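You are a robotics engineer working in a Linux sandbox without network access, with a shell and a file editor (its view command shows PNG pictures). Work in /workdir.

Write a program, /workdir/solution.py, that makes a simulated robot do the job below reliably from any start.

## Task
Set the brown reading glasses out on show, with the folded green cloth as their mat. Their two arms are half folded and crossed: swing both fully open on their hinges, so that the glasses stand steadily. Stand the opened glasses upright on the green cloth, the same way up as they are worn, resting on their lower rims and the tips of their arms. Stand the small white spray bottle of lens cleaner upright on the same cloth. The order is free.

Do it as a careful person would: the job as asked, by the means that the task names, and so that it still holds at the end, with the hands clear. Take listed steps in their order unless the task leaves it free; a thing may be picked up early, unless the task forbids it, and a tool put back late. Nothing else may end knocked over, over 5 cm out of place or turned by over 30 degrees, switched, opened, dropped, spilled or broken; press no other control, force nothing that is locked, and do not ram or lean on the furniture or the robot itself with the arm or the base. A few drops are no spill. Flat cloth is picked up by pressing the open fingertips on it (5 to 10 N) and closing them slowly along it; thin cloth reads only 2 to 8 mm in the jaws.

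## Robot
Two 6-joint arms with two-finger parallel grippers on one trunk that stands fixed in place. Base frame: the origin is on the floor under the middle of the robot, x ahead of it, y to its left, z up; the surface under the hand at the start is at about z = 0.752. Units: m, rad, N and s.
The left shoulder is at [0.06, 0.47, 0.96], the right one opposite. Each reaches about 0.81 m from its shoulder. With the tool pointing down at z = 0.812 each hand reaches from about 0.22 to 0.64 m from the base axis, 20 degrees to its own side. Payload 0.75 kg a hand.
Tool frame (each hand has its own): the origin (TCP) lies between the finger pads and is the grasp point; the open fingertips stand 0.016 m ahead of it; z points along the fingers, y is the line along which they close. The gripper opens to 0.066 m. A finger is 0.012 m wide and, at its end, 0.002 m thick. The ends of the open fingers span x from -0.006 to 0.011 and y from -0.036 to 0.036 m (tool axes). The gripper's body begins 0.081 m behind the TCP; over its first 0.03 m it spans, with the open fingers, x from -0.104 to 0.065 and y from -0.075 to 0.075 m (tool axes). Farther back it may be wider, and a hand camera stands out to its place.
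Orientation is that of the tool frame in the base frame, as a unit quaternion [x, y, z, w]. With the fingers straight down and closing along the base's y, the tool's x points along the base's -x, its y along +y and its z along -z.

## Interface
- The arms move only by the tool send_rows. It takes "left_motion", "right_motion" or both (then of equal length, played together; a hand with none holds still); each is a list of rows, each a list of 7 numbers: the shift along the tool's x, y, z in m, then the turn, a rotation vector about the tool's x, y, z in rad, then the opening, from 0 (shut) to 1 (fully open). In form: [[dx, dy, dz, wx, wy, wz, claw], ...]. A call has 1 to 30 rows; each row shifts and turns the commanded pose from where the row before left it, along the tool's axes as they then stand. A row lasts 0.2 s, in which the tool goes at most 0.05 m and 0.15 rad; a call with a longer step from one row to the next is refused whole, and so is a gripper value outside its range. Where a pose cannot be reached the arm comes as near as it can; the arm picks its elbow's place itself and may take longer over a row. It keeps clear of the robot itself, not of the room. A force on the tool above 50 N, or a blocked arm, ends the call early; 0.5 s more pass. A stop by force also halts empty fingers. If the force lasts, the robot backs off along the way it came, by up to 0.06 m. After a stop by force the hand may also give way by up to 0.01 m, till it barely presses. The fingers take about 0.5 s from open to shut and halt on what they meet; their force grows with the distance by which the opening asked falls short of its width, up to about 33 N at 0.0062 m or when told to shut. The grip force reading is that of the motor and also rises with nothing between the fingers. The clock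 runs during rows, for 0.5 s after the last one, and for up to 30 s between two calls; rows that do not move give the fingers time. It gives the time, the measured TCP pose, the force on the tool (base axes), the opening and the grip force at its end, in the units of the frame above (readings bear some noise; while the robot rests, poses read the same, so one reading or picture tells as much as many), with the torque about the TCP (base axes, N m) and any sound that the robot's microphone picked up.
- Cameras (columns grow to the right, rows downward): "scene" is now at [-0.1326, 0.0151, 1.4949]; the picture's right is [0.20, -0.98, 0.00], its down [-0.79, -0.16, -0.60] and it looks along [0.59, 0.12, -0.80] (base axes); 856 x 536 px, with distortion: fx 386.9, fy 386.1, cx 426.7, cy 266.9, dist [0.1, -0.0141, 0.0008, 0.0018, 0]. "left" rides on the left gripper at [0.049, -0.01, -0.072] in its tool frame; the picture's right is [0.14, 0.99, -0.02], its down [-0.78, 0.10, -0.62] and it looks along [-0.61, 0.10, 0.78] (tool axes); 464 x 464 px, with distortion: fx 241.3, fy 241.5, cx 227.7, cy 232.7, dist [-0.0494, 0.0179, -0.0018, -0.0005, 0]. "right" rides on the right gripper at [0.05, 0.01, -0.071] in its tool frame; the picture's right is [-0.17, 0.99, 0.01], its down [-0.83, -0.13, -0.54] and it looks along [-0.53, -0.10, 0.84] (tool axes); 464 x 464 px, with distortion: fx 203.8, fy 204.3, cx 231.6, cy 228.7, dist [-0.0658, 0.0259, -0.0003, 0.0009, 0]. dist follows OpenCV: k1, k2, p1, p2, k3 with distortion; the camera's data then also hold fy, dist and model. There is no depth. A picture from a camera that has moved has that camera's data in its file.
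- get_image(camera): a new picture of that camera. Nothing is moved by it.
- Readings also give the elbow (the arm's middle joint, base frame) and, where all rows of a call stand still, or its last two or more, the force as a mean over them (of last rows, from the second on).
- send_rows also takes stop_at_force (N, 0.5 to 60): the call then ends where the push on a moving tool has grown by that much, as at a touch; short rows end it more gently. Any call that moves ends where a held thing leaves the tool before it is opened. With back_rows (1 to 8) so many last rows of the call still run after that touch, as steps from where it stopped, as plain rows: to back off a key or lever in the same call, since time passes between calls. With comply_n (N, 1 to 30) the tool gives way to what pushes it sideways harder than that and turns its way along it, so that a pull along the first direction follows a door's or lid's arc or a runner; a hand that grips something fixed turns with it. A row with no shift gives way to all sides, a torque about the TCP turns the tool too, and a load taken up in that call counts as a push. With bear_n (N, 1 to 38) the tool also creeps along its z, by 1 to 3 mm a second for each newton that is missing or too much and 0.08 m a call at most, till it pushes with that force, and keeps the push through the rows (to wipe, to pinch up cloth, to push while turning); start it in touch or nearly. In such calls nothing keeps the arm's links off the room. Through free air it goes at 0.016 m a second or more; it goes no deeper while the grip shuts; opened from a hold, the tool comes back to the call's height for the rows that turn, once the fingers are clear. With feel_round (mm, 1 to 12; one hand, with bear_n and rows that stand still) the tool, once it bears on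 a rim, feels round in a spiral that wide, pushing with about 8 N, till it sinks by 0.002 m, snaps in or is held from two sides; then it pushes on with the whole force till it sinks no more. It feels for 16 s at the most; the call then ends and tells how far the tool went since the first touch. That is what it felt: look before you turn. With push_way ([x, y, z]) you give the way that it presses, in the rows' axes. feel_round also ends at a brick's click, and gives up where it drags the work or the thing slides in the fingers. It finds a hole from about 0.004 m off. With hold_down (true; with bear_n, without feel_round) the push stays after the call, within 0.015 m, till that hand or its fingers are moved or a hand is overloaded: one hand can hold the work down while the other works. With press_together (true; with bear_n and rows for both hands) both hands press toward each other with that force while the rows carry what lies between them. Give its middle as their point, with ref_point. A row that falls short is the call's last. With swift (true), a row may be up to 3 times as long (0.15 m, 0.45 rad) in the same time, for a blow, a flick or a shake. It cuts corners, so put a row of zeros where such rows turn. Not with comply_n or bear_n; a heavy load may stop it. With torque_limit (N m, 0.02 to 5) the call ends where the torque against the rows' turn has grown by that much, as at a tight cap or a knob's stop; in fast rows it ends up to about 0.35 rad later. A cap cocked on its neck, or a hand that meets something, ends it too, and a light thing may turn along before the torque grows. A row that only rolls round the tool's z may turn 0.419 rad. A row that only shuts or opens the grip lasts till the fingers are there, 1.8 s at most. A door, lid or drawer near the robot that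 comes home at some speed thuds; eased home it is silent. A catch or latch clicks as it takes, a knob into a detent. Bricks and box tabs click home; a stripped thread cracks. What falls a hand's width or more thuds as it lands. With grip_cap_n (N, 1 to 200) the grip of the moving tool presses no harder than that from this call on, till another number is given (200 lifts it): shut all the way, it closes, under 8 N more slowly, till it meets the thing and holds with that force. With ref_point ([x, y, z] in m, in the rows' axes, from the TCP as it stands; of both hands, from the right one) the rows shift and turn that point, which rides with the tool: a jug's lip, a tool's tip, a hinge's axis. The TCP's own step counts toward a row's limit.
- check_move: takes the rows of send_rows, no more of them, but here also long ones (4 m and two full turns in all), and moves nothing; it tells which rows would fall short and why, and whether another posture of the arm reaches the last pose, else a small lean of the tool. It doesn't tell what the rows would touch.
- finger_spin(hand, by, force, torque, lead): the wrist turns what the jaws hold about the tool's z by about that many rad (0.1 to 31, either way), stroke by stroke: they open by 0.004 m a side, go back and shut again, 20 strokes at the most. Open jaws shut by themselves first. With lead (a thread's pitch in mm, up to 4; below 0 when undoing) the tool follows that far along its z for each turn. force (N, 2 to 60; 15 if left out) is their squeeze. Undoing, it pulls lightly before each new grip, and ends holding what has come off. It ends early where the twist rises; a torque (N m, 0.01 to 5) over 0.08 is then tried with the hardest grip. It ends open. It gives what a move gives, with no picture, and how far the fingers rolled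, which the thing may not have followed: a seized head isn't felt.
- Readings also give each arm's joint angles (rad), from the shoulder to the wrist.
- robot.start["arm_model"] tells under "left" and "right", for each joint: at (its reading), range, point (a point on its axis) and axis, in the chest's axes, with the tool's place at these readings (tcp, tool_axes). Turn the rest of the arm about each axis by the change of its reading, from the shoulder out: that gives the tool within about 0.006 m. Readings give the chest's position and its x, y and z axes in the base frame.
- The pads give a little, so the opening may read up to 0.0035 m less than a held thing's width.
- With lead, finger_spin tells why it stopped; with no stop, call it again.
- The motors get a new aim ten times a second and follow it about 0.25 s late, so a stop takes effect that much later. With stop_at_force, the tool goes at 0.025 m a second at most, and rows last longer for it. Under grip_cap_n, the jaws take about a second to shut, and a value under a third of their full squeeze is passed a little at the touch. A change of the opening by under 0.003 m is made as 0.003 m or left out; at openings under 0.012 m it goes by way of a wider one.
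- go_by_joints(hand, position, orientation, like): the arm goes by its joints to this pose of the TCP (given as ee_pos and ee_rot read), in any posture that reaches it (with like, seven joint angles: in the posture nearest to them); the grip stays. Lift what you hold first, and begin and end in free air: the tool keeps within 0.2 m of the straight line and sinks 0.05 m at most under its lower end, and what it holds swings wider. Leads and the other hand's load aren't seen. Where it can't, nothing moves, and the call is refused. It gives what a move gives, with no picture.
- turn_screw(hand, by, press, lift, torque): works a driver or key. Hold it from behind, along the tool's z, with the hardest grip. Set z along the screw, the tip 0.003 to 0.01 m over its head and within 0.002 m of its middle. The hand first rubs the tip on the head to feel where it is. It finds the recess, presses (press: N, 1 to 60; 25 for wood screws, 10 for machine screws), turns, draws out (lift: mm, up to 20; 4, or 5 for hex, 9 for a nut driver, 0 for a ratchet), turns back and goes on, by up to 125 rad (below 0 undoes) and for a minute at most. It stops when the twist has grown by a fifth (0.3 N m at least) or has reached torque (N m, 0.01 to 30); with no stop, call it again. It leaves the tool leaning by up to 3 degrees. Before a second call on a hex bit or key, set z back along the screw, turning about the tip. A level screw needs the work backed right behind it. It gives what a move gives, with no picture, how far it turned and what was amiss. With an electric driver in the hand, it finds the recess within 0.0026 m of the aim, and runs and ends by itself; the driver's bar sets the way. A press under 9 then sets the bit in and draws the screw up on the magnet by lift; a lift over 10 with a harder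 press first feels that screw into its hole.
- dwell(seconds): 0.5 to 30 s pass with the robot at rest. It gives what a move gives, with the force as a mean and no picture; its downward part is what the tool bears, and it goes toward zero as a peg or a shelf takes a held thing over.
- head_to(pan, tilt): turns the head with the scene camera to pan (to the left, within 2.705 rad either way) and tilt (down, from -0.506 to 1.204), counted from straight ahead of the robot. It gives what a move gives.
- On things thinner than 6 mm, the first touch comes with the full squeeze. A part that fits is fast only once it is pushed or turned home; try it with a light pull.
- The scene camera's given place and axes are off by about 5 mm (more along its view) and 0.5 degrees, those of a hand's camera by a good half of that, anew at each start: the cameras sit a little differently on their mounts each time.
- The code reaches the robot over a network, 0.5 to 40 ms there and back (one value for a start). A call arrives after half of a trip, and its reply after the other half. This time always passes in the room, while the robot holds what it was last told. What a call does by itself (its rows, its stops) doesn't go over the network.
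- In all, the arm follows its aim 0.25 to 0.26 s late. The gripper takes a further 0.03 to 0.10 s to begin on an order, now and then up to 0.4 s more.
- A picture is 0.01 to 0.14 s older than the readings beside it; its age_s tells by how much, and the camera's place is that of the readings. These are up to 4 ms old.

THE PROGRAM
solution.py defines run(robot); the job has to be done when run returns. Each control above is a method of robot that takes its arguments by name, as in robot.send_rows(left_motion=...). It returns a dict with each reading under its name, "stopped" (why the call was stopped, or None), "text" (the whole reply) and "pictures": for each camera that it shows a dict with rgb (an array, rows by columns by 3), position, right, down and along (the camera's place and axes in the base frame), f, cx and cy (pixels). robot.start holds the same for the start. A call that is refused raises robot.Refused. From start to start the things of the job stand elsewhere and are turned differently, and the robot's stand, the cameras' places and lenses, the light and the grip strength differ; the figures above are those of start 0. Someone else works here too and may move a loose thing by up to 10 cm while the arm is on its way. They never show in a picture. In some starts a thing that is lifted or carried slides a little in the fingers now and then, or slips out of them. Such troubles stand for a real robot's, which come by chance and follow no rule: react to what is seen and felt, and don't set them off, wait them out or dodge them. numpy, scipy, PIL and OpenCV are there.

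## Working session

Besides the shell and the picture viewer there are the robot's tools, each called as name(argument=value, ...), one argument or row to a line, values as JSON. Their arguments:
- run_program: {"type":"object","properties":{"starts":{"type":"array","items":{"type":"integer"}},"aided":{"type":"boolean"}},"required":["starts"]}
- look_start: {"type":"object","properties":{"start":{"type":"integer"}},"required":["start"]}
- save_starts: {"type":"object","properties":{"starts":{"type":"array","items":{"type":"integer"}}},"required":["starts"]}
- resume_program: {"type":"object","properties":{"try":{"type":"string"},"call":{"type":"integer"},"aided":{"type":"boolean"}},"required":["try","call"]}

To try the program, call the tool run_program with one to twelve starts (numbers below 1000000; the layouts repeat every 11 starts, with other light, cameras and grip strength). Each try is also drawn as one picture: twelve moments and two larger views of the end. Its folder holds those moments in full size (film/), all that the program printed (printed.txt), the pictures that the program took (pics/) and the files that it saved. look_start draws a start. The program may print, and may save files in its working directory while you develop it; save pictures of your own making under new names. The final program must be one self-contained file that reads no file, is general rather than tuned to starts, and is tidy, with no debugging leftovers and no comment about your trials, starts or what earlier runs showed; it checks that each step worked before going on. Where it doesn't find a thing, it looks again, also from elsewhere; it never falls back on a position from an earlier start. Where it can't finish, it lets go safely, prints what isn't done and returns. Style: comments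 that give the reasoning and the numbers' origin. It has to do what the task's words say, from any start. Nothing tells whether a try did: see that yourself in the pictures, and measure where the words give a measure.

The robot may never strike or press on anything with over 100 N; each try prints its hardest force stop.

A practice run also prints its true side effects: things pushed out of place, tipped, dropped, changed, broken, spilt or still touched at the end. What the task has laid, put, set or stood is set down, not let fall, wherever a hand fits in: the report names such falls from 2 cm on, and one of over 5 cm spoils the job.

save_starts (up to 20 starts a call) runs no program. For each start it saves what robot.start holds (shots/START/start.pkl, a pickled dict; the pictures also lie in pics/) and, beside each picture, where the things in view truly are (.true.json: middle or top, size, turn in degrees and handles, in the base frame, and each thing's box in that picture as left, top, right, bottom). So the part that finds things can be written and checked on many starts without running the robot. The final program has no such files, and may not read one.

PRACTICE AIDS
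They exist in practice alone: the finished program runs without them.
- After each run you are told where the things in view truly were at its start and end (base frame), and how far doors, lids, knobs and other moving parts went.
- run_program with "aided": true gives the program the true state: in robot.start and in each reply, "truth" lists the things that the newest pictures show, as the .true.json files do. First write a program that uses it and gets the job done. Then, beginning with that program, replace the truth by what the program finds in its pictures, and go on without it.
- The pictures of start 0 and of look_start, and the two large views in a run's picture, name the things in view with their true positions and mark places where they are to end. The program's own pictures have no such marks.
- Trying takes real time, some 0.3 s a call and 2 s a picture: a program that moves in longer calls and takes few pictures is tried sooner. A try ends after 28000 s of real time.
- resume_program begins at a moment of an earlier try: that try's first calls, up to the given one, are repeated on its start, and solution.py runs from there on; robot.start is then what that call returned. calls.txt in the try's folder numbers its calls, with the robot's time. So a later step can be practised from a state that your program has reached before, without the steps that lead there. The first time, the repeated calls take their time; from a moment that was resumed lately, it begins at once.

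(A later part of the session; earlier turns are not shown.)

run_program(
  starts=[308,309,310,311,312,313,314,315,316,317,318,319],
  aided=true,
)

```text
start 308: the simulator could not run this start; take another

start 309: the program ran to its end; ended at 278 s after 148 calls; force stops 0; side effects: none; picture: runs/034_start309/film.png
truly, at the start (base frame, m): reading glasses left temple middle [0.475, -0.121, 0.814], turned to 34.7 degrees (shut 84.0, open 0.0); reading glasses right temple middle [0.481, -0.152, 0.814], turned to 40.6 degrees (shut 88.0, open 0.0); reading glasses middle [0.553, -0.14, 0.816], turned 90.0 degrees; folded cleaning cloth middle [0.39, 0.196, 0.801]; spray bottle middle [0.594, 0.129, 0.836], turned -115.0 degrees; cleaner lid middle [0.609, -0.429, 0.889], turned to -0.0 degrees (shut 0.0, open 98.0); lens brush middle [0.659, -0.195, 0.799], turned -18.0 degrees; cleaner start button middle [0.546, -0.494, 0.879], slid to -0.0 (shut 0.0, open 0.002); ultrasonic cleaner middle [0.598, -0.43, 0.835], turned -89.0 degrees; spray cap middle [0.594, 0.129, 0.895], turned -115.0 degrees; spray pump middle [0.594, 0.129, 0.844], turned -115.0 degrees
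truly, at the end (base frame, m): reading glasses left temple middle [0.421, 0.122, 0.831], turned to -0.0 degrees (shut 84.0, open 0.0); reading glasses right temple middle [0.407, 0.26, 0.831], turned to 0.0 degrees (shut 88.0, open 0.0); reading glasses middle [0.32, 0.182, 0.829], turned -85.0 degrees; folded cleaning cloth middle [0.391, 0.196, 0.8]; spray bottle middle [0.4, 0.196, 0.847], turned 178.0 degrees; cleaner start button middle [0.546, -0.494, 0.879], slid to -0.0 (shut 0.0, open 0.002); cleaner lid middle [0.609, -0.429, 0.889], turned to -0.0 degrees (shut 0.0, open 98.0); spray button middle [0.401, 0.194, 0.91], slid to -0.0 (shut 0.0, open 0.004); spray cap middle [0.401, 0.194, 0.907], turned 178.0 degrees; ultrasonic cleaner middle [0.598, -0.43, 0.835], turned -89.0 degrees; spray pump middle [0.4, 0.196, 0.855], turned 178.0 degrees
truly, parts that move: reading glasses left temple turns from 84 (shut) to 0 (open) degrees: 34.7 at the start, -0 to 34.7 on the way, -0 at the end; reading glasses right temple turns from 88 (shut) to 0 (open) degrees: 40.6 at the start, -0 to 40.7 on the way, 0 at the end; cleaner lid turns from 0 (shut) to 98 (open) degrees: -0 at the start, -0 to -0 on the way, -0 at the end; cleaner start button slides from 0 (shut) to 2 (open) mm: -0 at the start, -0 to -0 on the way, -0 at the end; blue glasses case lid turns from 0 (shut) to 100 (open) degrees: 100 at the start, 100 to 100 on the way, 100 at the end; thumb stick turns from 0 (shut) to 20 (open) degrees: 0 at the start, 0 to 0 on the way, 0 at the end; spray button slides from 0 (shut) to 4 (open) mm: -0 at the start, -0 to -0 on the way, -0 at the end; grey sunglasses right temple turns from 88 (shut) to 0 (open) degrees: 88.4 at the start, 88.4 to 88.4 on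 the way, 88.4 at the end
Done.
TRUE feet [5 7 5 5] z 17 tilt [0 2] fold [-0.0 0.0] bottle tilt 3 in 71
cpu 31 desk 0.7909 [-1.0 0.3 0.2 1.6 -0.1 -0.1] [1.2 0.5 0.1 -3.6 0.7 3.1]

start 310: the program ran to its end; ended at 483 s after 256 calls; force stops 0; side effects: none; picture: runs/034_start310/film.png
truly, at the start (base frame, m): reading glasses left temple middle [0.473, -0.133, 0.704], turned to 35.0 degrees (shut 84.0, open 0.0); reading glasses right temple middle [0.501, -0.129, 0.705], turned to 40.9 degrees (shut 88.0, open 0.0); reading glasses middle [0.494, -0.064, 0.705], turned 177.0 degrees; folded cleaning cloth middle [0.292, 0.019, 0.691]; spray bottle middle [0.53, 0.073, 0.722], turned -113.0 degrees; spray cap middle [0.53, 0.073, 0.774], turned -113.0 degrees; spray pump middle [0.53, 0.073, 0.729], turned -113.0 degrees; lens brush middle [0.491, -0.211, 0.689], turned 16.0 degrees; cleaner lid middle [0.498, -0.426, 0.768], turned to -0.0 degrees (shut 0.0, open 98.0); grey sunglasses middle [0.64, 0.146, 0.699], turned -102.0 degrees; cleaner start button middle [0.438, -0.478, 0.76], slid to -0.0 (shut 0.0, open 0.001); blue glasses case middle [0.633, 0.148, 0.693], turned -101.0 degrees; ultrasonic cleaner middle [0.488, -0.425, 0.722], turned -93.0 degrees; blue glasses case lid middle [0.681, 0.138, 0.728], turned to 100.0 degrees (shut 0.0, open 100.0); game controller middle [0.64, -0.204, 0.706], turned -134.0 degrees; thumb stick middle [0.678, -0.22, 0.732], turned to 0.0 degrees (shut 0.0, open 20.0)
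truly, at the end (base frame, m): reading glasses left temple middle [0.369, 0.006, 0.715], turned to -0.0 degrees (shut 84.0, open 0.0); reading glasses right temple middle [0.257, 0.058, 0.714], turned to 1.7 degrees (shut 88.0, open 0.0); reading glasses middle [0.276, -0.044, 0.715], turned -25.0 degrees; folded cleaning cloth middle [0.293, 0.018, 0.69]; spray bottle middle [0.29, 0.017, 0.732], turned -109.0 degrees; cleaner start button middle [0.438, -0.478, 0.76], slid to -0.0 (shut 0.0, open 0.001); keyboard middle [0.66, -0.498, 0.949], turned -91.0 degrees; cleaner lid middle [0.498, -0.426, 0.768], turned to -0.0 degrees (shut 0.0, open 98.0); refill cap middle [0.437, -0.639, 0.779], turned -49.0 degrees; ultrasonic cleaner middle [0.488, -0.425, 0.722], turned -93.0 degrees; monitor power button middle [0.761, -0.342, 1.029], slid to -0.0 (shut 0.0, open 0.001)
truly, parts that move: reading glasses left temple turns from 84 (shut) to 0 (open) degrees: 35 at the start, -0 to 35 on the way, -0 at the end; reading glasses right temple turns from 88 (shut) to 0 (open) degrees: 40.9 at the start, 1.7 to 41 on the way, 1.7 at the end; cleaner lid turns from 0 (shut) to 98 (open) degrees: -0 at the start, -0 to -0 on the way, -0 at the end; cleaner start button slides from 0 (shut) to 1 (open) mm: -0 at the start, -0 to -0 on the way, -0 at the end; blue glasses case lid turns from 0 (shut) to 100 (open) degrees: 100 at the start, 100 to 100 on the way, 100 at the end; thumb stick turns from 0 (shut) to 20 (open) degrees: 0 at the start, 0 to 0 on the way, 0 at the end; monitor power button slides from 0 (shut) to 1 (open) mm: -0 at the start, -0 to -0 on the way, -0 at the end; upper controller button slides from 0 (shut) to 1 (open) mm: -0 at the start, -0 to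 -0 on the way, -0 at the end
Done.
TRUE feet [2 4 1 2] z 13 tilt [-0 0] fold [-0.0 1.7] bottle tilt 1 in 58
cpu 48 desk 0.6841 [-0.7 -0.3 0.2 2.0 -0.2 4.8] [0.3 0.1 -0.5 -0.3 1.0 0.1]

start 311: the program ran to its end; ended at 286 s after 149 calls; force stops 0; side effects: none; picture: runs/034_start311/film.png
truly, at the start (base frame, m): reading glasses left temple middle [0.501, -0.179, 0.766], turned to 35.5 degrees (shut 84.0, open 0.0); reading glasses right temple middle [0.502, -0.207, 0.767], turned to 41.5 degrees (shut 88.0, open 0.0); reading glasses middle [0.569, -0.207, 0.767], turned 81.0 degrees; folded cleaning cloth middle [0.296, 0.078, 0.753]; spray bottle middle [0.518, -0.028, 0.786], turned -103.0 degrees; spray cap middle [0.518, -0.028, 0.843], turned -103.0 degrees; spray pump middle [0.518, -0.028, 0.794], turned -103.0 degrees; lens brush middle [0.567, -0.378, 0.752], turned -56.0 degrees; grey sunglasses middle [0.651, 0.061, 0.761], turned -97.0 degrees; blue glasses case middle [0.645, 0.063, 0.755], turned -95.0 degrees; cleaner lid middle [0.557, -0.569, 0.837], turned to -0.0 degrees (shut 0.0, open 98.0); blue glasses case lid middle [0.697, 0.058, 0.792], turned to 100.0 degrees (shut 0.0, open 100.0); game controller middle [0.653, -0.296, 0.769], turned -122.0 degrees; thumb stick middle [0.697, -0.303, 0.797], turned to 0.0 degrees (shut 0.0, open 20.0); ultrasonic cleaner middle [0.546, -0.569, 0.786], turned -87.0 degrees; cleaner start button middle [0.498, -0.632, 0.827], slid to -0.0 (shut 0.0, open 0.002)
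truly, at the end (base frame, m): reading glasses left temple middle [0.353, 0.066, 0.779], turned to 0.0 degrees (shut 84.0, open 0.0); reading glasses right temple middle [0.239, 0.128, 0.777], turned to 0.1 degrees (shut 88.0, open 0.0); reading glasses middle [0.254, 0.02, 0.779], turned -29.0 degrees; folded cleaning cloth middle [0.296, 0.078, 0.752]; spray bottle middle [0.297, 0.078, 0.797], turned 127.0 degrees; cleaner lid middle [0.557, -0.569, 0.837], turned to -0.0 degrees (shut 0.0, open 98.0); cleaner start button middle [0.498, -0.632, 0.827], slid to -0.0 (shut 0.0, open 0.002); ultrasonic cleaner middle [0.546, -0.569, 0.786], turned -87.0 degrees; lens brush middle [0.567, -0.378, 0.752], turned -56.0 degrees
truly, parts that move: reading glasses left temple turns from 84 (shut) to 0 (open) degrees: 35.5 at the start, -0 to 36.1 on the way, 0 at the end; reading glasses right temple turns from 88 (shut) to 0 (open) degrees: 41.5 at the start, -0 to 42.1 on the way, 0.1 at the end; cleaner lid turns from 0 (shut) to 98 (open) degrees: -0 at the start, -0 to -0 on the way, -0 at the end; blue glasses case lid turns from 0 (shut) to 100 (open) degrees: 100 at the start, 100 to 100 on the way, 100 at the end; thumb stick turns from 0 (shut) to 20 (open) degrees: 0 at the start, 0 to 0 on the way, 0 at the end; cleaner start button slides from 0 (shut) to 2 (open) mm: -0 at the start, -0 to -0 on the way, -0 at the end; spray button slides from 0 (shut) to 4 (open) mm: -0 at the start, -0 to -0 on the way, -0 at the end; grey sunglasses right temple turns from 88 (shut) to 0 (open) degrees: 88.5 at the start, 88.5 to 88.5 on the way, 88.5 at the end
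Done.
TRUE feet [2 4 7 7] z 14 tilt [-1 0] fold [0.0 0.1] bottle tilt 1 in 65
cpu 34 desk 0.7463 [-1.0 0.3 -0.3 4.4 2.0 -0.2] [-0.9 -0.4 0.4 4.4 -0.3 -0.4]

start 312: the program ran to its end; ended at 237 s after 115 calls; force stops 0; side effects: none; picture: runs/034_start312/film.png
truly, at the start (base frame, m): reading glasses left temple middle [0.576, -0.081, 0.811], turned to 34.8 degrees (shut 84.0, open 0.0); reading glasses right temple middle [0.603, -0.069, 0.811], turned to 40.9 degrees (shut 88.0, open 0.0); reading glasses middle [0.577, -0.009, 0.812], turned -166.0 degrees; folded cleaning cloth middle [0.348, 0.046, 0.798]; spray bottle middle [0.627, 0.13, 0.834], turned -114.0 degrees; spray cap middle [0.627, 0.13, 0.894], turned -114.0 degrees; spray pump middle [0.627, 0.13, 0.842], turned -114.0 degrees; lens brush middle [0.663, -0.201, 0.796], turned 31.0 degrees
truly, at the end (base frame, m): reading glasses left temple middle [0.329, -0.005, 0.826], turned to 0.2 degrees (shut 84.0, open 0.0); reading glasses right temple middle [0.414, 0.089, 0.829], turned to 0.3 degrees (shut 88.0, open 0.0); reading glasses middle [0.307, 0.1, 0.826], turned -132.0 degrees; folded cleaning cloth middle [0.348, 0.046, 0.798]; spray bottle middle [0.346, 0.047, 0.845], turned -66.0 degrees; cleaner start button middle [0.559, -0.503, 0.878], slid to -0.0 (shut 0.0, open 0.002); cleaner lid middle [0.626, -0.441, 0.887], turned to -0.0 degrees (shut 0.0, open 98.0); ultrasonic cleaner middle [0.614, -0.44, 0.834], turned -91.0 degrees; refill cap middle [0.54, -0.719, 0.895], turned -80.0 degrees
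truly, parts that move: reading glasses left temple turns from 84 (shut) to 0 (open) degrees: 34.8 at the start, -0 to 34.8 on the way, 0.2 at the end; reading glasses right temple turns from 88 (shut) to 0 (open) degrees: 40.9 at the start, -0 to 44.9 on the way, 0.3 at the end; cleaner lid turns from 0 (shut) to 98 (open) degrees: -0 at the start, -0 to -0 on the way, -0 at the end; cleaner start button slides from 0 (shut) to 2 (open) mm: -0 at the start, -0 to -0 on the way, -0 at the end; thumb stick turns from 0 (shut) to 20 (open) degrees: 0 at the start, 0 to 0 on the way, 0 at the end; grey sunglasses right temple turns from 88 (shut) to 0 (open) degrees: 88.4 at the start, 88.4 to 88.4 on the way, 88.4 at the end; grey sunglasses left temple turns from 84 (shut) to 0 (open) degrees: 83.5 at the start, 83.5 to 83.5 on the way, 83.5 at the end; blue glasses case lid turns from 0 (shut) to 100 (open) degrees: 100 at the start, 100 to 100 on the way, 100 at the end
Done.
TRUE feet [15 11 12 8] z 18 tilt [1 2] fold [0.2 0.3] bottle tilt 1 in 69
cpu 28 desk 0.7909 [2.5 -0.4 0.1 -6.8 1.7 -0.4] [1.0 0.6 -0.7 -3.4 0.9 -1.6]

start 313: the program ran to its end; ended at 247 s after 127 calls; force stops 0; side effects: none; picture: runs/034_start313/film.png
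truly, at the start (base frame, m): reading glasses left temple middle [0.499, 0.022, 0.777], turned to 33.7 degrees (shut 84.0, open 0.0); reading glasses right temple middle [0.507, -0.007, 0.777], turned to 41.4 degrees (shut 88.0, open 0.0); reading glasses middle [0.572, 0.007, 0.778], turned 93.0 degrees; folded cleaning cloth middle [0.348, 0.244, 0.764]; spray bottle middle [0.594, 0.134, 0.797], turned -110.0 degrees; spray cap middle [0.594, 0.134, 0.854], turned -110.0 degrees; spray pump middle [0.594, 0.134, 0.805], turned -110.0 degrees; lens brush middle [0.604, -0.222, 0.762], turned -12.0 degrees; cleaner lid middle [0.555, -0.38, 0.847], turned to -0.0 degrees (shut 0.0, open 98.0); grey sunglasses middle [0.722, 0.235, 0.772], turned -103.0 degrees; blue glasses case middle [0.716, 0.237, 0.766], turned -102.0 degrees; cleaner start button middle [0.489, -0.435, 0.838], slid to -0.0 (shut 0.0, open 0.002); ultrasonic cleaner middle [0.544, -0.379, 0.797], turned -94.0 degrees; blue glasses case lid middle [0.767, 0.226, 0.803], turned to 100.0 degrees (shut 0.0, open 100.0)
truly, at the end (base frame, m): reading glasses left temple middle [0.42, 0.255, 0.791], turned to 0.1 degrees (shut 84.0, open 0.0); reading glasses right temple middle [0.293, 0.278, 0.791], turned to -0.0 degrees (shut 88.0, open 0.0); reading glasses middle [0.341, 0.181, 0.791], turned -11.0 degrees; folded cleaning cloth middle [0.348, 0.244, 0.763]; spray bottle middle [0.347, 0.244, 0.808], turned -117.0 degrees; cleaner start button middle [0.489, -0.435, 0.838], slid to -0.0 (shut 0.0, open 0.002); cleaner lid middle [0.555, -0.38, 0.847], turned to -0.0 degrees (shut 0.0, open 98.0); spray button middle [0.348, 0.245, 0.867], slid to -0.0 (shut 0.0, open 0.004); spray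 cap middle [0.348, 0.245, 0.864], turned -117.0 degrees; refill cap middle [0.507, -0.589, 0.85], turned -58.0 degrees; spray pump middle [0.347, 0.245, 0.816], turned -117.0 degrees; ultrasonic cleaner middle [0.544, -0.379, 0.797], turned -94.0 degrees; refill bottle middle [0.507, -0.589, 0.805], turned -58.0 degrees; keyboard middle [0.728, -0.462, 1.044], turned -92.0 degrees
truly, parts that move: reading glasses left temple turns from 84 (shut) to 0 (open) degrees: 33.7 at the start, -0 to 33.7 on the way, 0.1 at the end; reading glasses right temple turns from 88 (shut) to 0 (open) degrees: 41.4 at the start, -0 to 44 on the way, -0 at the end; cleaner lid turns from 0 (shut) to 98 (open) degrees: -0 at the start, -0 to -0 on the way, -0 at the end; cleaner start button slides from 0 (shut) to 2 (open) mm: -0 at the start, -0 to -0 on the way, -0 at the end; blue glasses case lid turns from 0 (shut) to 100 (open) degrees: 100 at the start, 100 to 100 on the way, 100 at the end; thumb stick turns from 0 (shut) to 20 (open) degrees: 0 at the start, 0 to 0 on the way, 0 at the end; spray button slides from 0 (shut) to 4 (open) mm: -0 at the start, -0 to -0 on the way, -0 at the end; grey sunglasses right temple turns from 88 (shut) to 0 (open) degrees: 88.5 at the start, 88.5 to 88.5 on the way, 88.5 at the end
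Done.
TRUE feet [10 10 3 5] z 16 tilt [-0 1] fold [0.1 -0.0] bottle tilt 1 in 64
cpu 23 desk 0.7545 [0.4 -0.2 0.2 0.4 1.1 -3.2] [-0.8 0.5 -0.2 3.6 -0.7 4.2]

start 314: the program ran to its end; ended at 219 s after 116 calls; force stops 0; side effects: none; picture: runs/034_start314/film.png
truly, at the start (base frame, m): reading glasses left temple middle [0.588, 0.388, 0.82], turned to 34.2 degrees (shut 84.0, open 0.0); reading glasses right temple middle [0.619, 0.383, 0.82], turned to 41.2 degrees (shut 88.0, open 0.0); reading glasses middle [0.635, 0.451, 0.821], turned 157.0 degrees; folded cleaning cloth middle [0.394, 0.513, 0.807]; spray bottle middle [0.634, 0.621, 0.842], turned -101.0 degrees; measuring jug middle [0.625, -0.566, 0.874], turned -88.0 degrees; funnel middle [0.587, -0.385, 0.825], turned -88.0 degrees; refill cap middle [0.688, -0.371, 0.903], turned -78.0 degrees; refill cap middle [0.573, -0.198, 0.904], turned -104.0 degrees; spray cap middle [0.634, 0.621, 0.903], turned -101.0 degrees; empty refill bottle middle [0.688, -0.371, 0.852], turned -78.0 degrees; spray pump middle [0.634, 0.621, 0.851], turned -101.0 degrees; lens brush middle [0.655, 0.324, 0.805], turned -44.0 degrees; refill bottle middle [0.573, -0.198, 0.854], turned -104.0 degrees
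truly, at the end (base frame, m): reading glasses left temple middle [0.341, 0.565, 0.835], turned to 0.7 degrees (shut 84.0, open 0.0); reading glasses right temple middle [0.4, 0.443, 0.835], turned to 0.0 degrees (shut 88.0, open 0.0); reading glasses middle [0.453, 0.544, 0.835], turned 116.0 degrees; folded cleaning cloth middle [0.394, 0.513, 0.806]; spray bottle middle [0.395, 0.509, 0.853], turned -43.0 degrees; spray button middle [0.394, 0.508, 0.917], slid to -0.0 (shut 0.0, open 0.004); spray cap middle [0.394, 0.508, 0.914], turned -43.0 degrees; spray pump middle [0.395, 0.509, 0.862], turned -43.0 degrees; refill cap middle [0.573, -0.198, 0.904], turned -104.0 degrees; funnel middle [0.587, -0.385, 0.825], turned -88.0 degrees; measuring jug middle [0.625, -0.566, 0.874], turned -88.0 degrees; refill cap middle [0.688, -0.371, 0.903], turned -78.0 degrees; refill bottle middle [0.573, -0.198, 0.854], turned -104.0 degrees; empty refill bottle middle [0.688, -0.371, 0.852], turned -78.0 degrees
truly, parts that move: reading glasses left temple turns from 84 (shut) to 0 (open) degrees: 34.2 at the start, 0.7 to 34.2 on the way, 0.7 at the end; reading glasses right temple turns from 88 (shut) to 0 (open) degrees: 41.2 at the start, -0 to 46.9 on the way, 0 at the end; cleaner lid turns from 0 (shut) to 98 (open) degrees: -0 at the start, -0 to -0 on the way, -0 at the end; lower controller button slides from 0 (shut) to 2 (open) mm: -0 at the start, -0 to -0 on the way, -0 at the end; thumb stick turns from 0 (shut) to 20 (open) degrees: 0 at the start, 0 to 0 on the way, 0 at the end; upper controller button slides from 0 (shut) to 2 (open) mm: -0 at the start, -0 to -0 on the way, -0 at the end; blue glasses case lid turns from 0 (shut) to 100 (open) degrees: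 100 at the start, 100 to 100 on the way, 100 at the end; grey sunglasses left temple turns from 84 (shut) to 0 (open) degrees: 83.5 at the start, 83.5 to 83.5 on the way, 83.5 at the end
Done.
TRUE feet [10 13 9 5] z 17 tilt [0 0] fold [0.7 0.0] bottle tilt 1 in 66
cpu 27 desk 0.7991 [-1.4 -0.0 -0.2 4.3 -0.5 -1.8] [-0.2 -0.4 0.1 1.8 -2.3 -0.4]

start 315: the program ran to its end; ended at 244 s after 118 calls; force stops 0; side effects: none; picture: runs/034_start315/film.png
truly, at the start (base frame, m): reading glasses left temple middle [0.587, 0.023, 0.767], turned to 35.3 degrees (shut 84.0, open 0.0); reading glasses right temple middle [0.561, 0.016, 0.767], turned to 41.0 degrees (shut 88.0, open 0.0); reading glasses middle [0.577, -0.045, 0.768], turned 5.0 degrees; folded cleaning cloth middle [0.363, 0.185, 0.755]; spray bottle middle [0.58, 0.12, 0.788], turned -119.0 degrees; spray cap middle [0.58, 0.12, 0.845], turned -119.0 degrees; spray pump middle [0.58, 0.12, 0.796], turned -119.0 degrees; grey sunglasses middle [0.684, 0.211, 0.763], turned -101.0 degrees; blue glasses case middle [0.677, 0.213, 0.757], turned -100.0 degrees; blue glasses case lid middle [0.729, 0.204, 0.794], turned to 100.0 degrees (shut 0.0, open 100.0); silver sunglasses middle [0.669, 0.547, 0.764], turned -86.0 degrees; brown glasses case middle [0.661, 0.546, 0.757], turned -86.0 degrees; black sunglasses middle [0.772, 0.388, 0.768], turned -87.0 degrees; black glasses case middle [0.764, 0.39, 0.762], turned -85.0 degrees; brown glasses case lid middle [0.71, 0.549, 0.796], turned to 94.0 degrees (shut 0.0, open 94.0); black glasses case lid middle [0.823, 0.395, 0.814], turned to 90.0 degrees (shut 0.0, open 90.0)
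truly, at the end (base frame, m): reading glasses left temple middle [0.388, 0.238, 0.782], turned to -0.0 degrees (shut 84.0, open 0.0); reading glasses right temple middle [0.284, 0.173, 0.778], turned to -0.0 degrees (shut 88.0, open 0.0); reading glasses middle [0.379, 0.135, 0.782], turned 32.0 degrees; folded cleaning cloth middle [0.363, 0.185, 0.754]; spray bottle middle [0.364, 0.186, 0.799], turned -163.0 degrees; cleaner start button middle [0.474, -0.466, 0.829], slid to -0.0 (shut 0.0, open 0.002); cleaner lid middle [0.538, -0.409, 0.838], turned to -0.0 degrees (shut 0.0, open 98.0); refill cap middle [0.482, -0.607, 0.844], turned -77.0 degrees; ultrasonic cleaner middle [0.527, -0.408, 0.788], turned -92.0 degrees; spray button middle [0.364, 0.19, 0.858], slid to -0.0 (shut 0.0, open 0.004); spray cap middle [0.364, 0.19, 0.856], turned -163.0 degrees; keyboard middle [0.714, -0.485, 1.035], turned -90.0 degrees; spray pump middle [0.364, 0.187, 0.807], turned -163.0 degrees; refill bottle middle [0.482, -0.607, 0.798], turned -77.0 degrees
truly, parts that move: reading glasses left temple turns from 84 (shut) to 0 (open) degrees: 35.3 at the start, -0 to 35.3 on the way, -0 at the end; reading glasses right temple turns from 88 (shut) to 0 (open) degrees: 41 at the start, -0 to 41.3 on the way, -0 at the end; blue glasses case lid turns from 0 (shut) to 100 (open) degrees: 100 at the start, 100 to 100 on the way, 100 at the end; brown glasses case lid turns from 0 (shut) to 94 (open) degrees: 94 at the start, 94 to 94 on the way, 94 at the end; black glasses case lid turns from 0 (shut) to 90 (open) degrees: 90 at the start, 90 to 90 on the way, 90 at the end; cleaner lid turns from 0 (shut) to 98 (open) degrees: -0 at the start, -0 to -0 on the way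, -0 at the end; cleaner start button slides from 0 (shut) to 2 (open) mm: -0 at the start, -0 to -0 on the way, -0 at the end; thumb stick turns from 0 (shut) to 20 (open) degrees: 0 at the start, 0 to 0 on the way, 0 at the end
Done.
TRUE feet [9 12 2 2] z 16 tilt [-2 -1] fold [-0.0 -0.0] bottle tilt 4 in 65
cpu 27 desk 0.7459 [-0.5 0.1 -0.0 3.2 -0.2 -3.2] [0.0 -0.8 1.4 2.5 -4.4 -0.4]

start 316: the program ran to its end; ended at 227 s after 114 calls; force stops 0; side effects: none; picture: runs/034_start316/film.png
truly, at the start (base frame, m): reading glasses left temple middle [0.686, -0.25, 0.823], turned to 35.4 degrees (shut 84.0, open 0.0); reading glasses right temple middle [0.708, -0.234, 0.823], turned to 41.4 degrees (shut 88.0, open 0.0); reading glasses middle [0.672, -0.18, 0.823], turned -156.0 degrees; folded cleaning cloth middle [0.41, -0.047, 0.81]; spray bottle middle [0.644, -0.068, 0.846], turned -122.0 degrees; spray cap middle [0.644, -0.068, 0.905], turned -122.0 degrees; spray pump middle [0.644, -0.068, 0.854], turned -122.0 degrees; grey sunglasses middle [0.752, 0.052, 0.819], turned -96.0 degrees; blue glasses case middle [0.744, 0.053, 0.812], turned -94.0 degrees; lens brush middle [0.712, -0.367, 0.808], turned 29.0 degrees
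truly, at the end (base frame, m): reading glasses left temple middle [0.459, -0.098, 0.838], turned to -0.0 degrees (shut 84.0, open 0.0); reading glasses right temple middle [0.406, 0.016, 0.838], turned to 0.0 degrees (shut 88.0, open 0.0); reading glasses middle [0.355, -0.077, 0.838], turned -65.0 degrees; folded cleaning cloth middle [0.41, -0.047, 0.81]; spray bottle middle [0.409, -0.048, 0.857], turned -13.0 degrees; spray button middle [0.408, -0.05, 0.919], slid to -0.0 (shut 0.0, open 0.004); spray cap middle [0.408, -0.05, 0.916], turned -13.0 degrees; spray pump middle [0.409, -0.048, 0.865], turned -13.0 degrees; cleaner lid middle [0.664, -0.615, 0.899], turned to -0.0 degrees (shut 0.0, open 98.0)
truly, parts that move: reading glasses left temple turns from 84 (shut) to 0 (open) degrees: 35.4 at the start, -0 to 35.4 on the way, -0 at the end; reading glasses right temple turns from 88 (shut) to 0 (open) degrees: 41.4 at the start, -0 to 46.5 on the way, 0 at the end; blue glasses case lid turns from 0 (shut) to 100 (open) degrees: 100 at the start, 100 to 100 on the way, 100 at the end; thumb stick turns from 0 (shut) to 20 (open) degrees: 0 at the start, 0 to 0 on the way, 0 at the end; lower controller button slides from 0 (shut) to 2 (open) mm: -0 at the start, -0 to -0 on the way, -0 at the end; spray button slides from 0 (shut) to 4 (open) mm: -0 at the start, -0 to -0 on the way, -0 at the end; cleaner lid turns from 0 (shut) to 98 (open) degrees: -0 at the start, -0 to -0 on the way, -0 at the end; computer power button slides from 0 (shut) to 2 (open) mm: -0 at the start, -0 to -0 on the way, -0 at the end
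Done.
TRUE feet [15 16 11 12] z 17 tilt [0 1] fold [-0.0 0.0] bottle tilt 2 in 70
cpu 25 desk 0.7988 [-1.1 -0.3 0.6 2.7 -1.4 -1.3] [-1.2 0.6 -0.6 3.1 1.3 0.9]

start 317: the program ran to its end; ended at 241 s after 116 calls; force stops 0; side effects: none; picture: runs/034_start317/film.png
truly, at the start (base frame, m): reading glasses left temple middle [0.472, -0.064, 0.762], turned to 35.2 degrees (shut 84.0, open 0.0); reading glasses right temple middle [0.499, -0.053, 0.762], turned to 41.1 degrees (shut 88.0, open 0.0); reading glasses middle [0.475, 0.01, 0.762], turned -168.0 degrees; folded cleaning cloth middle [0.285, 0.186, 0.748]; spray bottle middle [0.487, 0.153, 0.782], turned -88.0 degrees; spray cap middle [0.487, 0.153, 0.838], turned -88.0 degrees; spray pump middle [0.487, 0.153, 0.79], turned -88.0 degrees; lens brush middle [0.593, -0.202, 0.747], turned -72.0 degrees; cleaner lid middle [0.543, -0.379, 0.832], turned to -0.0 degrees (shut 0.0, open 98.0); ultrasonic cleaner middle [0.532, -0.38, 0.781], turned -86.0 degrees; cleaner start button middle [0.486, -0.444, 0.823], slid to -0.0 (shut 0.0, open 0.002); grey sunglasses middle [0.617, 0.253, 0.757], turned -95.0 degrees; blue glasses case middle [0.61, 0.255, 0.75], turned -94.0 degrees; thumb stick middle [0.758, -0.041, 0.793], turned to 0.0 degrees (shut 0.0, open 20.0); blue glasses case lid middle [0.663, 0.251, 0.788], turned to 100.0 degrees (shut 0.0, open 100.0); game controller middle [0.763, -0.085, 0.764], turned -16.0 degrees
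truly, at the end (base frame, m): reading glasses left temple middle [0.243, 0.225, 0.777], turned to -0.0 degrees (shut 84.0, open 0.0); reading glasses right temple middle [0.301, 0.11, 0.776], turned to 0.2 degrees (shut 88.0, open 0.0); reading glasses middle [0.35, 0.207, 0.777], turned 117.0 degrees; folded cleaning cloth middle [0.285, 0.186, 0.748]; spray bottle middle [0.284, 0.185, 0.792], turned -63.0 degrees; cleaner start button middle [0.486, -0.444, 0.823], slid to -0.0 (shut 0.0, open 0.002); cleaner lid middle [0.543, -0.379, 0.832], turned to -0.0 degrees (shut 0.0, open 98.0); refill cap middle [0.481, -0.63, 0.837], turned -74.0 degrees; ultrasonic cleaner middle [0.532, -0.38, 0.781], turned -86.0 degrees; keyboard middle [0.727, -0.435, 1.027], turned -84.0 degrees; spray button middle [0.282, 0.184, 0.852], slid to -0.0 (shut 0.0, open 0.004); spray cap middle [0.282, 0.184, 0.849], turned -63.0 degrees; silver sunglasses middle [0.557, 0.597, 0.757], turned -72.0 degrees; brown glasses case lid middle [0.596, 0.609, 0.79], turned to 94.0 degrees (shut 0.0, open 94.0); refill bottle middle [0.481, -0.63, 0.791], turned -74.0 degrees; spray pump middle [0.283, 0.185, 0.8], turned -63.0 degrees
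truly, parts that move: reading glasses left temple turns from 84 (shut) to 0 (open) degrees: 35.2 at the start, -0 to 35.2 on the way, -0 at the end; reading glasses right temple turns from 88 (shut) to 0 (open) degrees: 41.1 at the start, -0 to 41.5 on the way, 0.2 at the end; cleaner lid turns from 0 (shut) to 98 (open) degrees: -0 at the start, -0 to -0 on the way, -0 at the end; cleaner start button slides from 0 (shut) to 2 (open) mm: -0 at the start, -0 to -0 on the way, -0 at the end; thumb stick turns from 0 (shut) to 20 (open) degrees: 0 at the start, 0 to 0 on the way, 0 at the end; blue glasses case lid turns from 0 (shut) to 100 (open) degrees: 100 at the start, 100 to 100 on the way, 100 at the end; brown glasses case lid turns from 0 (shut) to 94 (open) degrees: 94 at the start, 94 to 94 on the way, 94 at the end; grey sunglasses right temple turns from 88 (shut) to 0 (open) degrees: 88.5 at the start, 88.5 to 88.5 on the way, 88.5 at the end
Done.
TRUE feet [8 8 9 6] z 17 tilt [-0 1] fold [-0.0 0.2] bottle tilt 1 in 66
cpu 28 desk 0.741 [0.1 -0.2 0.0 -0.9 -0.4 0.8] [0.5 -0.3 0.4 -1.2 -0.8 -2.0]

start 318: the simulator could not run this start; take another

start 319: the program ran to its end; ended at 225 s after 113 calls; force stops 0; side effects: none; picture: runs/034_start319/film.png
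truly, at the start (base frame, m): reading glasses left temple middle [0.435, -0.092, 0.729], turned to 40.9 degrees (shut 84.0, open 0.0); reading glasses right temple middle [0.445, -0.115, 0.729], turned to 35.4 degrees (shut 88.0, open 0.0); reading glasses middle [0.488, -0.069, 0.73], turned 123.0 degrees; folded cleaning cloth middle [0.279, 0.145, 0.718]; spray bottle middle [0.494, 0.08, 0.75], turned -115.0 degrees; spray cap middle [0.494, 0.08, 0.803], turned -115.0 degrees; spray pump middle [0.494, 0.08, 0.757], turned -115.0 degrees; cleaner lid middle [0.44, -0.427, 0.797], turned to -0.0 degrees (shut 0.0, open 98.0); lens brush middle [0.505, -0.302, 0.717], turned -38.0 degrees; thumb stick middle [0.609, -0.178, 0.76], turned to 0.0 degrees (shut 0.0, open 20.0); game controller middle [0.604, -0.22, 0.733], turned -29.0 degrees; ultrasonic cleaner middle [0.43, -0.427, 0.75], turned -95.0 degrees; cleaner start button middle [0.377, -0.479, 0.789], slid to -0.0 (shut 0.0, open 0.001); grey sunglasses middle [0.608, 0.149, 0.726], turned -104.0 degrees; keyboard middle [0.612, -0.464, 0.982], turned -99.0 degrees; blue glasses case middle [0.602, 0.151, 0.72], turned -103.0 degrees
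truly, at the end (base frame, m): reading glasses left temple middle [0.318, 0.196, 0.744], turned to -0.0 degrees (shut 84.0, open 0.0); reading glasses right temple middle [0.23, 0.131, 0.744], turned to 1.3 degrees (shut 88.0, open 0.0); reading glasses middle [0.318, 0.103, 0.744], turned 36.0 degrees; folded cleaning cloth middle [0.279, 0.145, 0.718]; spray bottle middle [0.278, 0.148, 0.76], turned 111.0 degrees; keyboard middle [0.612, -0.464, 0.982], turned -99.0 degrees; cleaner lid middle [0.44, -0.427, 0.797], turned to -0.0 degrees (shut 0.0, open 98.0); cleaner start button middle [0.377, -0.479, 0.789], slid to -0.0 (shut 0.0, open 0.001); monitor power button middle [0.712, -0.352, 1.063], slid to -0.0 (shut 0.0, open 0.001); ultrasonic cleaner middle [0.43, -0.427, 0.75], turned -95.0 degrees; refill cap middle [0.361, -0.625, 0.805], turned -105.0 degrees; refill bottle middle [0.361, -0.625, 0.76], turned -105.0 degrees; lens brush middle [0.505, -0.302, 0.717], turned -38.0 degrees
truly, parts that move: reading glasses left temple turns from 84 (shut) to 0 (open) degrees: 40.9 at the start, -0 to 41.2 on the way, -0 at the end; reading glasses right temple turns from 88 (shut) to 0 (open) degrees: 35.4 at the start, 1.2 to 35.4 on the way, 1.3 at the end; cleaner lid turns from 0 (shut) to 98 (open) degrees: -0 at the start, -0 to -0 on the way, -0 at the end; thumb stick turns from 0 (shut) to 20 (open) degrees: 0 at the start, 0 to 0 on the way, 0 at the end; cleaner start button slides from 0 (shut) to 1 (open) mm: -0 at the start, -0 to -0 on the way, -0 at the end; monitor power button slides from 0 (shut) to 1 (open) mm: -0 at the start, -0 to -0 on the way, -0 at the end; blue glasses case lid turns from 0 (shut) to 100 (open) degrees: 100 at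 the start, 100 to 100 on the way, 100 at the end; lower controller button slides from 0 (shut) to 1 (open) mm: -0 at the start, -0 to -0 on the way, -0 at the end
Done.
TRUE feet [11 13 12 11] z 16 tilt [0 1] fold [-0.0 1.3] bottle tilt 1 in 63
cpu 29 desk 0.7104 [0.0 -0.4 0.7 -0.1 -1.6 0.6] [0.2 0.6 -0.5 -1.9 0.6 -1.4]
```

```bash
cd /workdir && grep -E '^#|Setb|grasp|push|cloth (left|right)' runs/034_start310/trace.txt | cut -c1-170; grep -E 'ok .*fold' runs/034_start310/trace.txt | sed 's/.*ok//' | cut -c1-150 | tail -42
```

```text
#0 t=0 find cloth
#6 t=16 find glasses
#11 t=29 find bottle
#16 t=41 pick_up glasses 1
   cloth right 0.41 [-0.59 0.00 -0.81] h0.035
   push right 5.96 [0.30 -0.06 0.72] -45 z [0.56 -0.56 -0.62] x [-0.60 0.24 -0.76] 0.5
   cloth right 0.41 [-0.31 0.00 -0.95] h0.035
   push right inf
   cloth right 0.45 [-0.59 0.00 -0.81] h0.035
   push right 5.87 [0.33 0.09 0.72] -75 z [0.56 -0.56 -0.62] x [-0.60 0.24 -0.76] 0.5
   cloth right 0.54 [-0.31 0.00 -0.95] h0.035
   push right inf
   cloth right 0.61 [-0.72 0.00 -0.69] h0.035
   push right 4.62 [0.30 -0.06 0.72] -60 z [0.68 -0.39 -0.62] x [-0.39 0.52 -0.76] 0.5
   cloth right inf [-0.72 0.00 -0.69] h0.035
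   push right 7.01 [0.36 0.15 0.72] -120 z [0.76 -0.20 -0.62] x [0.39 -0.62 0.68] 0.5
   cloth right 0.46 [0.00 -0.14 -0.99] h0.035
   push right inf
   cloth right inf [0.00 -0.07 -1.00] h0.035
   grasp right z [-0.72 0.00 -0.69] x [-0.69 0.00 0.72]
#30 t=69 open_arm 1 right
   push right 4.59 [0.30 -0.06 0.72] -60 z [0.68 -0.39 -0.62] x [-0.39 0.52 -0.76] 0.5
#43 t=103 open_arm 2 right
   push right 0.61 [0.30 -0.05 0.73] -57 z [0.50 -0.50 -0.71] x [0.50 -0.50 0.71] 0.74
#60 t=140 stand_on_cloth glasses right
   cloth right 0.16 [-0.70 -0.02 -0.72] h0.035
#64 t=153 put_down glasses right
#77 t=174 pick_up bottle
   cloth left 1.19 [-0.67 0.22 -0.71] h0.035
   cloth left 0.45 [0.03 0.50 -0.87] h0.035
   cloth left inf [-0.82 0.27 -0.50] h0.035
   grasp left z [-0.67 0.22 -0.71] x [0.67 -0.22 -0.71]
#88 t=196 stand_on_cloth bottle left
   cloth left 1.24 [-0.67 0.22 -0.71] h0.035
#101 t=215 put_down bottle left
#118 t=243 pick_up bottle
   cloth left 0.23 [-0.39 0.31 -0.87] h0.035
   cloth right 0.75 [-0.06 0.50 -0.87] h0.035
   grasp left z [-0.39 0.31 -0.87] x [0.68 -0.53 -0.50]
#131 t=263 set_aside bottle left
#138 t=276 put_down bottle left
#152 t=296 pick_up glasses
   cloth left 0.10 [0.00 0.00 -1.00] h0.035
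   cloth right 0.10 [0.00 0.00 -1.00] h0.035
   grasp right z [0.00 0.00 -1.00] x [-1.00 0.00 -0.00]
#167 t=323 stand_on_cloth glasses right
   cloth right 0.07 [-0.00 0.00 -1.00] h0.035
#170 t=330 put_down glasses right
#183 t=348 pick_up bottle
   cloth left 0.94 [0.47 0.17 -0.87] h0.035
   cloth left 0.54 [0.24 0.09 -0.97] h0.035
   cloth left 1.69 [0.58 0.40 -0.71] h0.035
   grasp left z [0.24 0.09 -0.97] x [-0.91 -0.33 -0.26]
#195 t=374 stand_on_cloth bottle left
   cloth left 0.53 [0.25 0.09 -0.97] h0.035
#203 t=387 put_down bottle left
#215 t=403 pick_up bottle
   cloth left 0.69 [0.50 0.04 -0.87] h0.035
   cloth right 0.96 [0.50 0.04 -0.87] h0.035
   cloth left 0.92 [0.70 -0.13 -0.71] h0.035
   cloth left 0.34 [0.25 -0.05 -0.97] h0.035
   cloth right 0.47 [0.25 -0.05 -0.97] h0.035
   grasp left z [0.25 -0.05 -0.97] x [-0.95 0.18 -0.26]
#226 t=429 stand_on_cloth bottle left
   cloth left 0.36 [0.26 -0.05 -0.97] h0.035
#237 t=447 put_down bottle left
#254 t=476 free_hands
 [490 -111 687 178 0 0 126 34 41] err [-1.5 -2.8 3.7 0.8 0.1 0.5 -2.8 -1.1 0.1] fold [35.0 40.9]
 [487 -111 689 177 0 0 127 35 41] err [-4.7 -2.6 6.2 0.5 0.0 0.4 -1.8 -0.2 0.1] fold [35.0 40.9]
 [487 -109 689 177 -0 0 127 35 41] err [-4.4 -1.5 5.7 0.4 -0.1 0.6 -1.7 -0.2 0.2] fold [35.0 40.9]
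 [488 -110 688 177 -0 0 128 35 41] err [-3.3 -1.9 5.5 0.5 -0.1 0.5 -1.4 -0.1 0.1] fold [35.0 40.9]
 [295 -52 729 -57 3 3 128 35 43] err [-3.1 -0.6 1.8 0.3 1.2 -2.1 -1.4 -0.0 1.7] fold [34.8 41.0]
 [296 -53 730 -57 0 2 128 35 42] err [-1.9 -1.0 2.7 -0.0 -1.5 -2.2 -1.7 0.3 1.3] fold [34.8 41.0]
 [297 -52 730 -57 2 3 128 0 41] err [-1.4 -0.1 4.4 0.0 0.2 -0.8 -1.7 0.3 0.3] fold [-0.0 40.5]
 [297 -53 730 -57 2 4 128 -0 41] err [-1.7 -1.1 3.7 0.3 0.2 -0.9 -1.2 -0.1 0.5] fold [-0.0 40.5]
 [297 -54 730 -57 2 4 128 -0 41] err [-1.4 -1.7 3.4 0.2 0.5 -1.0 -1.1 -0.2 0.5] fold [-0.0 40.5]
 [297 -53 730 -57 2 4 128 0 1] err [-1.4 -1.0 4.7 -0.2 1.2 0.3 -1.6 0.1 -0.3] fold [-0.0 1.8]
 [292 -4 721 -25 -1 1 128 0 2] err [-1.9 -1.1 4.6 0.6 0.8 0.6 -1.4 0.4 -0.3] fold [0.0 1.8]
 [290 -1 698 -25 -1 -1 128 0 2] err [-2.3 -3.0 2.7 -0.2 -0.5 -0.1 -1.9 0.1 -0.1] fold [0.0 1.8]
 [290 1 699 -26 0 -1 128 0 1] err [-2.1 -1.5 3.9 -0.7 -0.1 0.2 -1.1 0.4 -0.3] fold [-0.0 1.8]
 [291 1 698 -25 0 -1 129 0 2] err [-1.2 -1.3 2.7 -0.1 -0.4 0.1 -0.6 0.1 0.1] fold [-0.0 1.8]
 [292 1 696 -25 0 -1 129 0 2] err [-0.9 -1.1 1.5 -0.1 -0.3 -0.2 -0.4 0.0 -0.1] fold [-0.0 1.8]
 [291 -4 720 -23 0 3 129 0 2] err [-1.1 0.1 3.0 0.5 1.0 0.5 -0.6 0.1 0.4] fold [0.0 1.8]
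 [293 -5 695 -25 -0 0 129 0 2] err [-0.7 -0.0 0.9 -0.5 0.1 -0.2 0.1 0.4 0.0] fold [0.0 1.7]
 [293 -6 695 -24 -2 -0 129 -1 2] err [-1.4 -2.1 0.8 0.8 -1.3 -0.5 0.1 -0.6 0.4] fold [-0.0 1.7]
```

View /workdir/runs/034_start310/film.png

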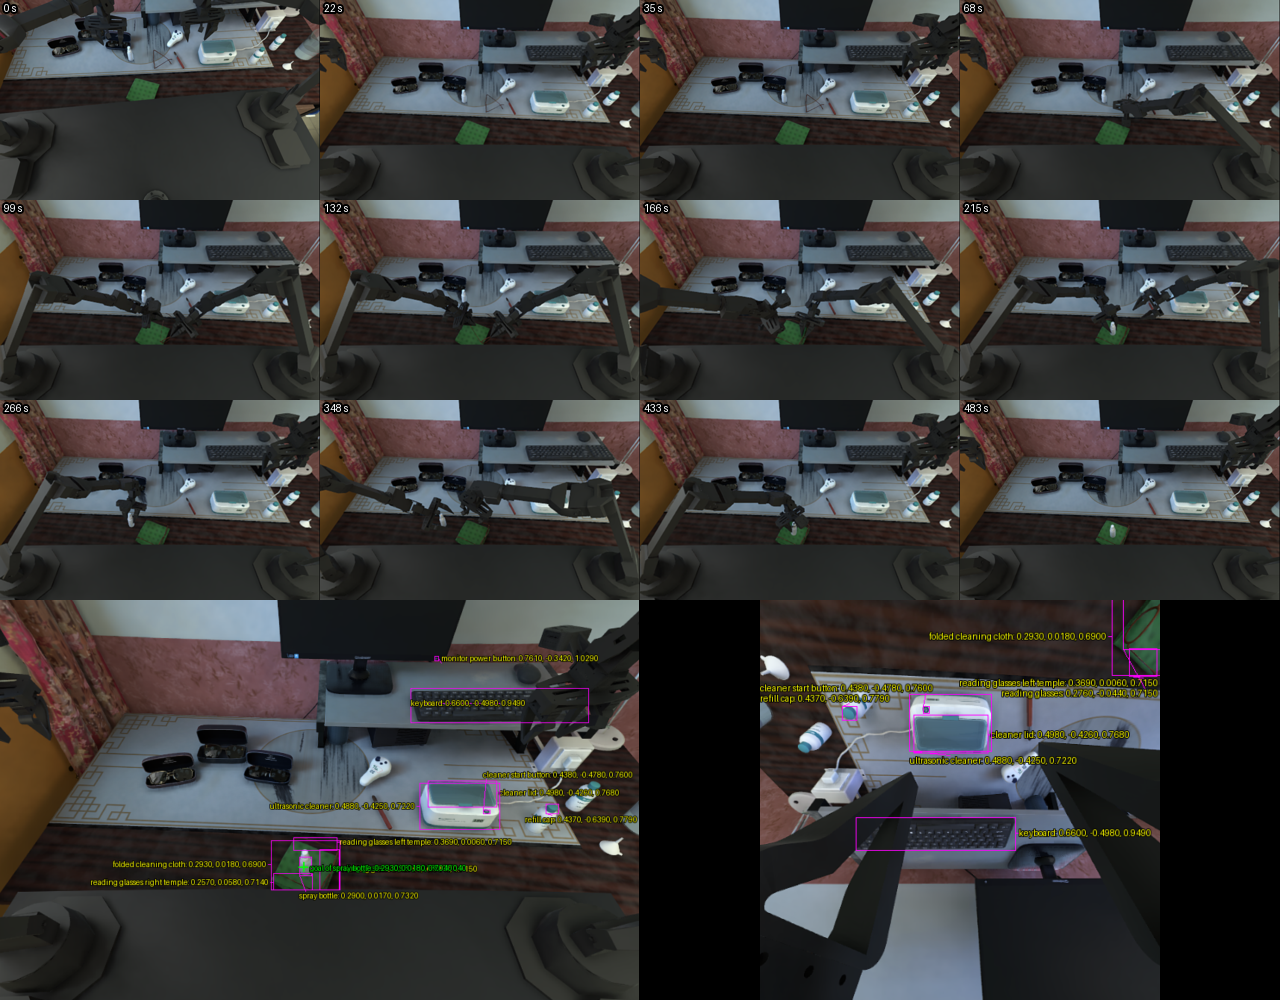

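```bash
cd /workdir && cat dev/t.py; python3 dev/t.py 034_start310 60 118 | cut -c1-190; echo ......; python3 dev/t.py 034_start310 195 216 | cut -c1-190
```

```text
import sys,re
d,a,b=sys.argv[1],int(sys.argv[2]),int(sys.argv[3]); n=0; out=[]
for l in open(f'runs/{d}/trace.txt'):
    m=re.match(r'\s*#(\d+)',l)
    if m: n=int(m.group(1))
    if a<=n<=b:
        l=re.sub(r' gaps \[(.*?)\]',lambda m:' g'+min(m.group(1).split(),key=float),l.rstrip()).replace(' L1.00','').replace('glasses','gl')
        if l.startswith('      ok'): out[-1]+=' ok'+l[8:]
        elif len(sys.argv)>4 or not l.startswith(('   cloth','   push')): out.append(l.strip())
print('\n'.join(o[:215] for o in out))
#60 l:gl sup 0.62 seen 0.67 sur 0.8 [0.51 0.57 0.67] g2.6 ok [297 -53 730 -57 2 4 128 0 1] err [-1.4 -1.0 4.7 -0.2 1.2 0.3 -1.6 0.1 -0.3] fold [-0.0 1.8]
#60 t=140 stand_on_cloth gl right
#64 l:gl sup 0.61 seen 0.67 sur 0.6 [0.44 0.57 0.71] g2.6 ok [292 -4 721 -25 -1 1 128 0 2] err [-1.9 -1.1 4.6 0.6 0.8 0.6 -1.4 0.4 -0.3] fold [0.0 1.8]
#64 l:cloth sup 0.62 seen 0.93 sur 1.0 [0.62] g2.6 ok [290 18 686 -115 -0 -0 92] err [-2.3 -1.0 4.5 0.1 -0.1 -0.0 -0.6]
#64 t=153 put_down gl right
#77 r:gl sup 0.55 seen 1.00 sur 0.5 [0.70 0.28 0.47] g65.8 ok [290 -1 698 -25 -1 -1 128 0 2] err [-2.3 -3.0 2.7 -0.2 -0.5 -0.1 -1.9 0.1 -0.1] fold [0.0 1.8]
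#77 r:cloth sup 0.58 seen 1.00 sur 1.8 [0.58] g65.8 ok [291 15 685 -115 0 -0 92] err [-1.6 -3.0 3.2 -0.0 0.1 -0.1 0.0]
#77 t=174 pick_up bottle
grasp left z [-0.67 0.22 -0.71] x [0.67 -0.22 -0.71]
#80 l:bottle sup 0.76 seen 1.00 sur 1.5 L0.73 [0.64 0.82 0.73] g65.8 ok [528 72 686 -170 0 0 93] err [-2.1 -1.2 2.9 0.0 0.5 0.0 -0.1]
#82 l:bottle sup 0.73 seen 1.00 sur 0.9 L0.26 [0.61 0.84 0.60] g65.8 ok [529 72 686 -172 0 0 93] err [-1.2 -1.3 2.6 0.0 0.6 0.0 0.0]
#85 l:bottle sup 0.62 seen 1.00 sur 2.5 L0.91 [0.44 0.76 0.56] g57.6
#88 t=196 stand_on_cloth bottle left
#99 l:bottle sup 0.78 seen 0.73 sur 1.2 L0.47 [0.76 0.69 0.75] g27.7 ok [291 15 715 48 -2 -1 93] err [-3.7 -1.2 0.4 0.0 1.1 1.0 0.2]
#101 r:bottle sup 0.81 seen 0.37 sur 1.2 L0.99 [0.57 0.78 0.74] g27.7 ok [292 16 715 48 -1 -1 93] err [-2.4 -0.6 1.2 0.0 0.5 1.0 -0.0]
#101 r:cloth sup 0.55 seen 0.75 sur 1.5 [0.55] g27.7 ok [290 16 685 -115 0 -0 93] err [-2.2 -3.0 2.8 -0.0 0.1 -0.1 0.4]
#101 t=215 put_down bottle left
#111 l:bottle sup 0.76 seen 1.00 sur 0.3 L0.65 [0.75 0.71 0.73] g40.3 ok [291 14 694 50 -0 -0 93] err [-3.4 -1.0 0.6 0.0 0.5 1.0 -0.1]
#115 l:bottle sup 0.82 seen 1.00 sur 1.5 [0.79 0.76 0.81] g66.0 ok [291 14 696 50 1 -0 93] err [-3.2 -0.3 2.3 0.0 0.7 1.0 0.2]
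#115 l:cloth sup 0.45 seen 0.89 sur 1.6 [0.45] g66.0 ok [290 16 685 -115 0 -0 92] err [-2.2 -2.2 4.2 0.1 0.3 -0.2 0.8]
#118 l:gl sup 0.55 seen 1.00 sur 0.9 [0.44 0.60 0.63] g66.0 ok [290 1 699 -26 0 -1 128 0 1] err [-2.1 -1.5 3.9 -0.7 -0.1 0.2 -1.1 0.4 -0.3] fold [-0.0 1.8]
#118 l:cloth sup 0.48 seen 1.00 sur 1.3 [0.48] g66.0 ok [290 16 685 -115 0 -0 92] err [-2.2 -2.0 3.8 0.1 0.4 -0.2 0.7]
#118 l:bottle sup 0.79 seen 1.00 sur 1.0 [0.73 0.75 0.80] g66.0 ok [291 14 696 49 1 -0 93] err [-2.5 -0.5 3.0 0.0 0.7 1.0 0.5]
#118 t=243 pick_up bottle
grasp left z [-0.39 0.31 -0.87] x [0.68 -0.53 -0.50]
......
#195 t=374 stand_on_cloth bottle left
#201 l:bottle sup 0.76 seen 0.73 sur 0.6 L0.91 [0.62 0.73 0.80] g27.9 ok [293 19 709 -71 0 1 94] err [0.1 -0.7 -0.1 0.0 1.2 1.0 1.1]
#203 r:bottle sup 0.81 seen 0.34 sur 0.7 [0.71 0.63 0.76] g27.9 ok [292 18 709 -71 0 1 94] err [-0.3 0.2 -0.0 0.0 0.5 1.0 1.1]
#203 r:cloth sup 0.53 seen 0.79 sur 1.5 [0.53] g27.9 ok [291 17 682 -115 1 -0 93] err [-1.8 -0.9 1.0 0.3 0.6 -0.4 1.1]
#203 t=387 put_down bottle left
#211 l:bottle sup 0.67 seen 0.98 sur 2.8 L0.99 [0.61 0.71 0.58] g40.3 ok [292 19 695 -71 21 -1 94] err [-1.5 -1.4 1.9 0.0 0.3 21.0 1.1]
#215 l:bottle sup 0.84 seen 1.00 sur 0.9 L0.46 [0.78 0.82 0.81] g65.8 ok [293 18 695 -73 18 -1 94] err [-1.7 -0.9 1.7 0.0 2.4 21.0 1.2]
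#215 l:cloth sup 0.46 seen 0.91 sur 2.2 [0.46] g65.8 ok [291 17 682 -115 1 -0 93] err [-1.6 -1.6 1.1 0.5 0.6 -0.4 1.0]
#215 t=403 pick_up bottle
grasp left z [0.25 -0.05 -0.97] x [-0.95 0.18 -0.26]
```

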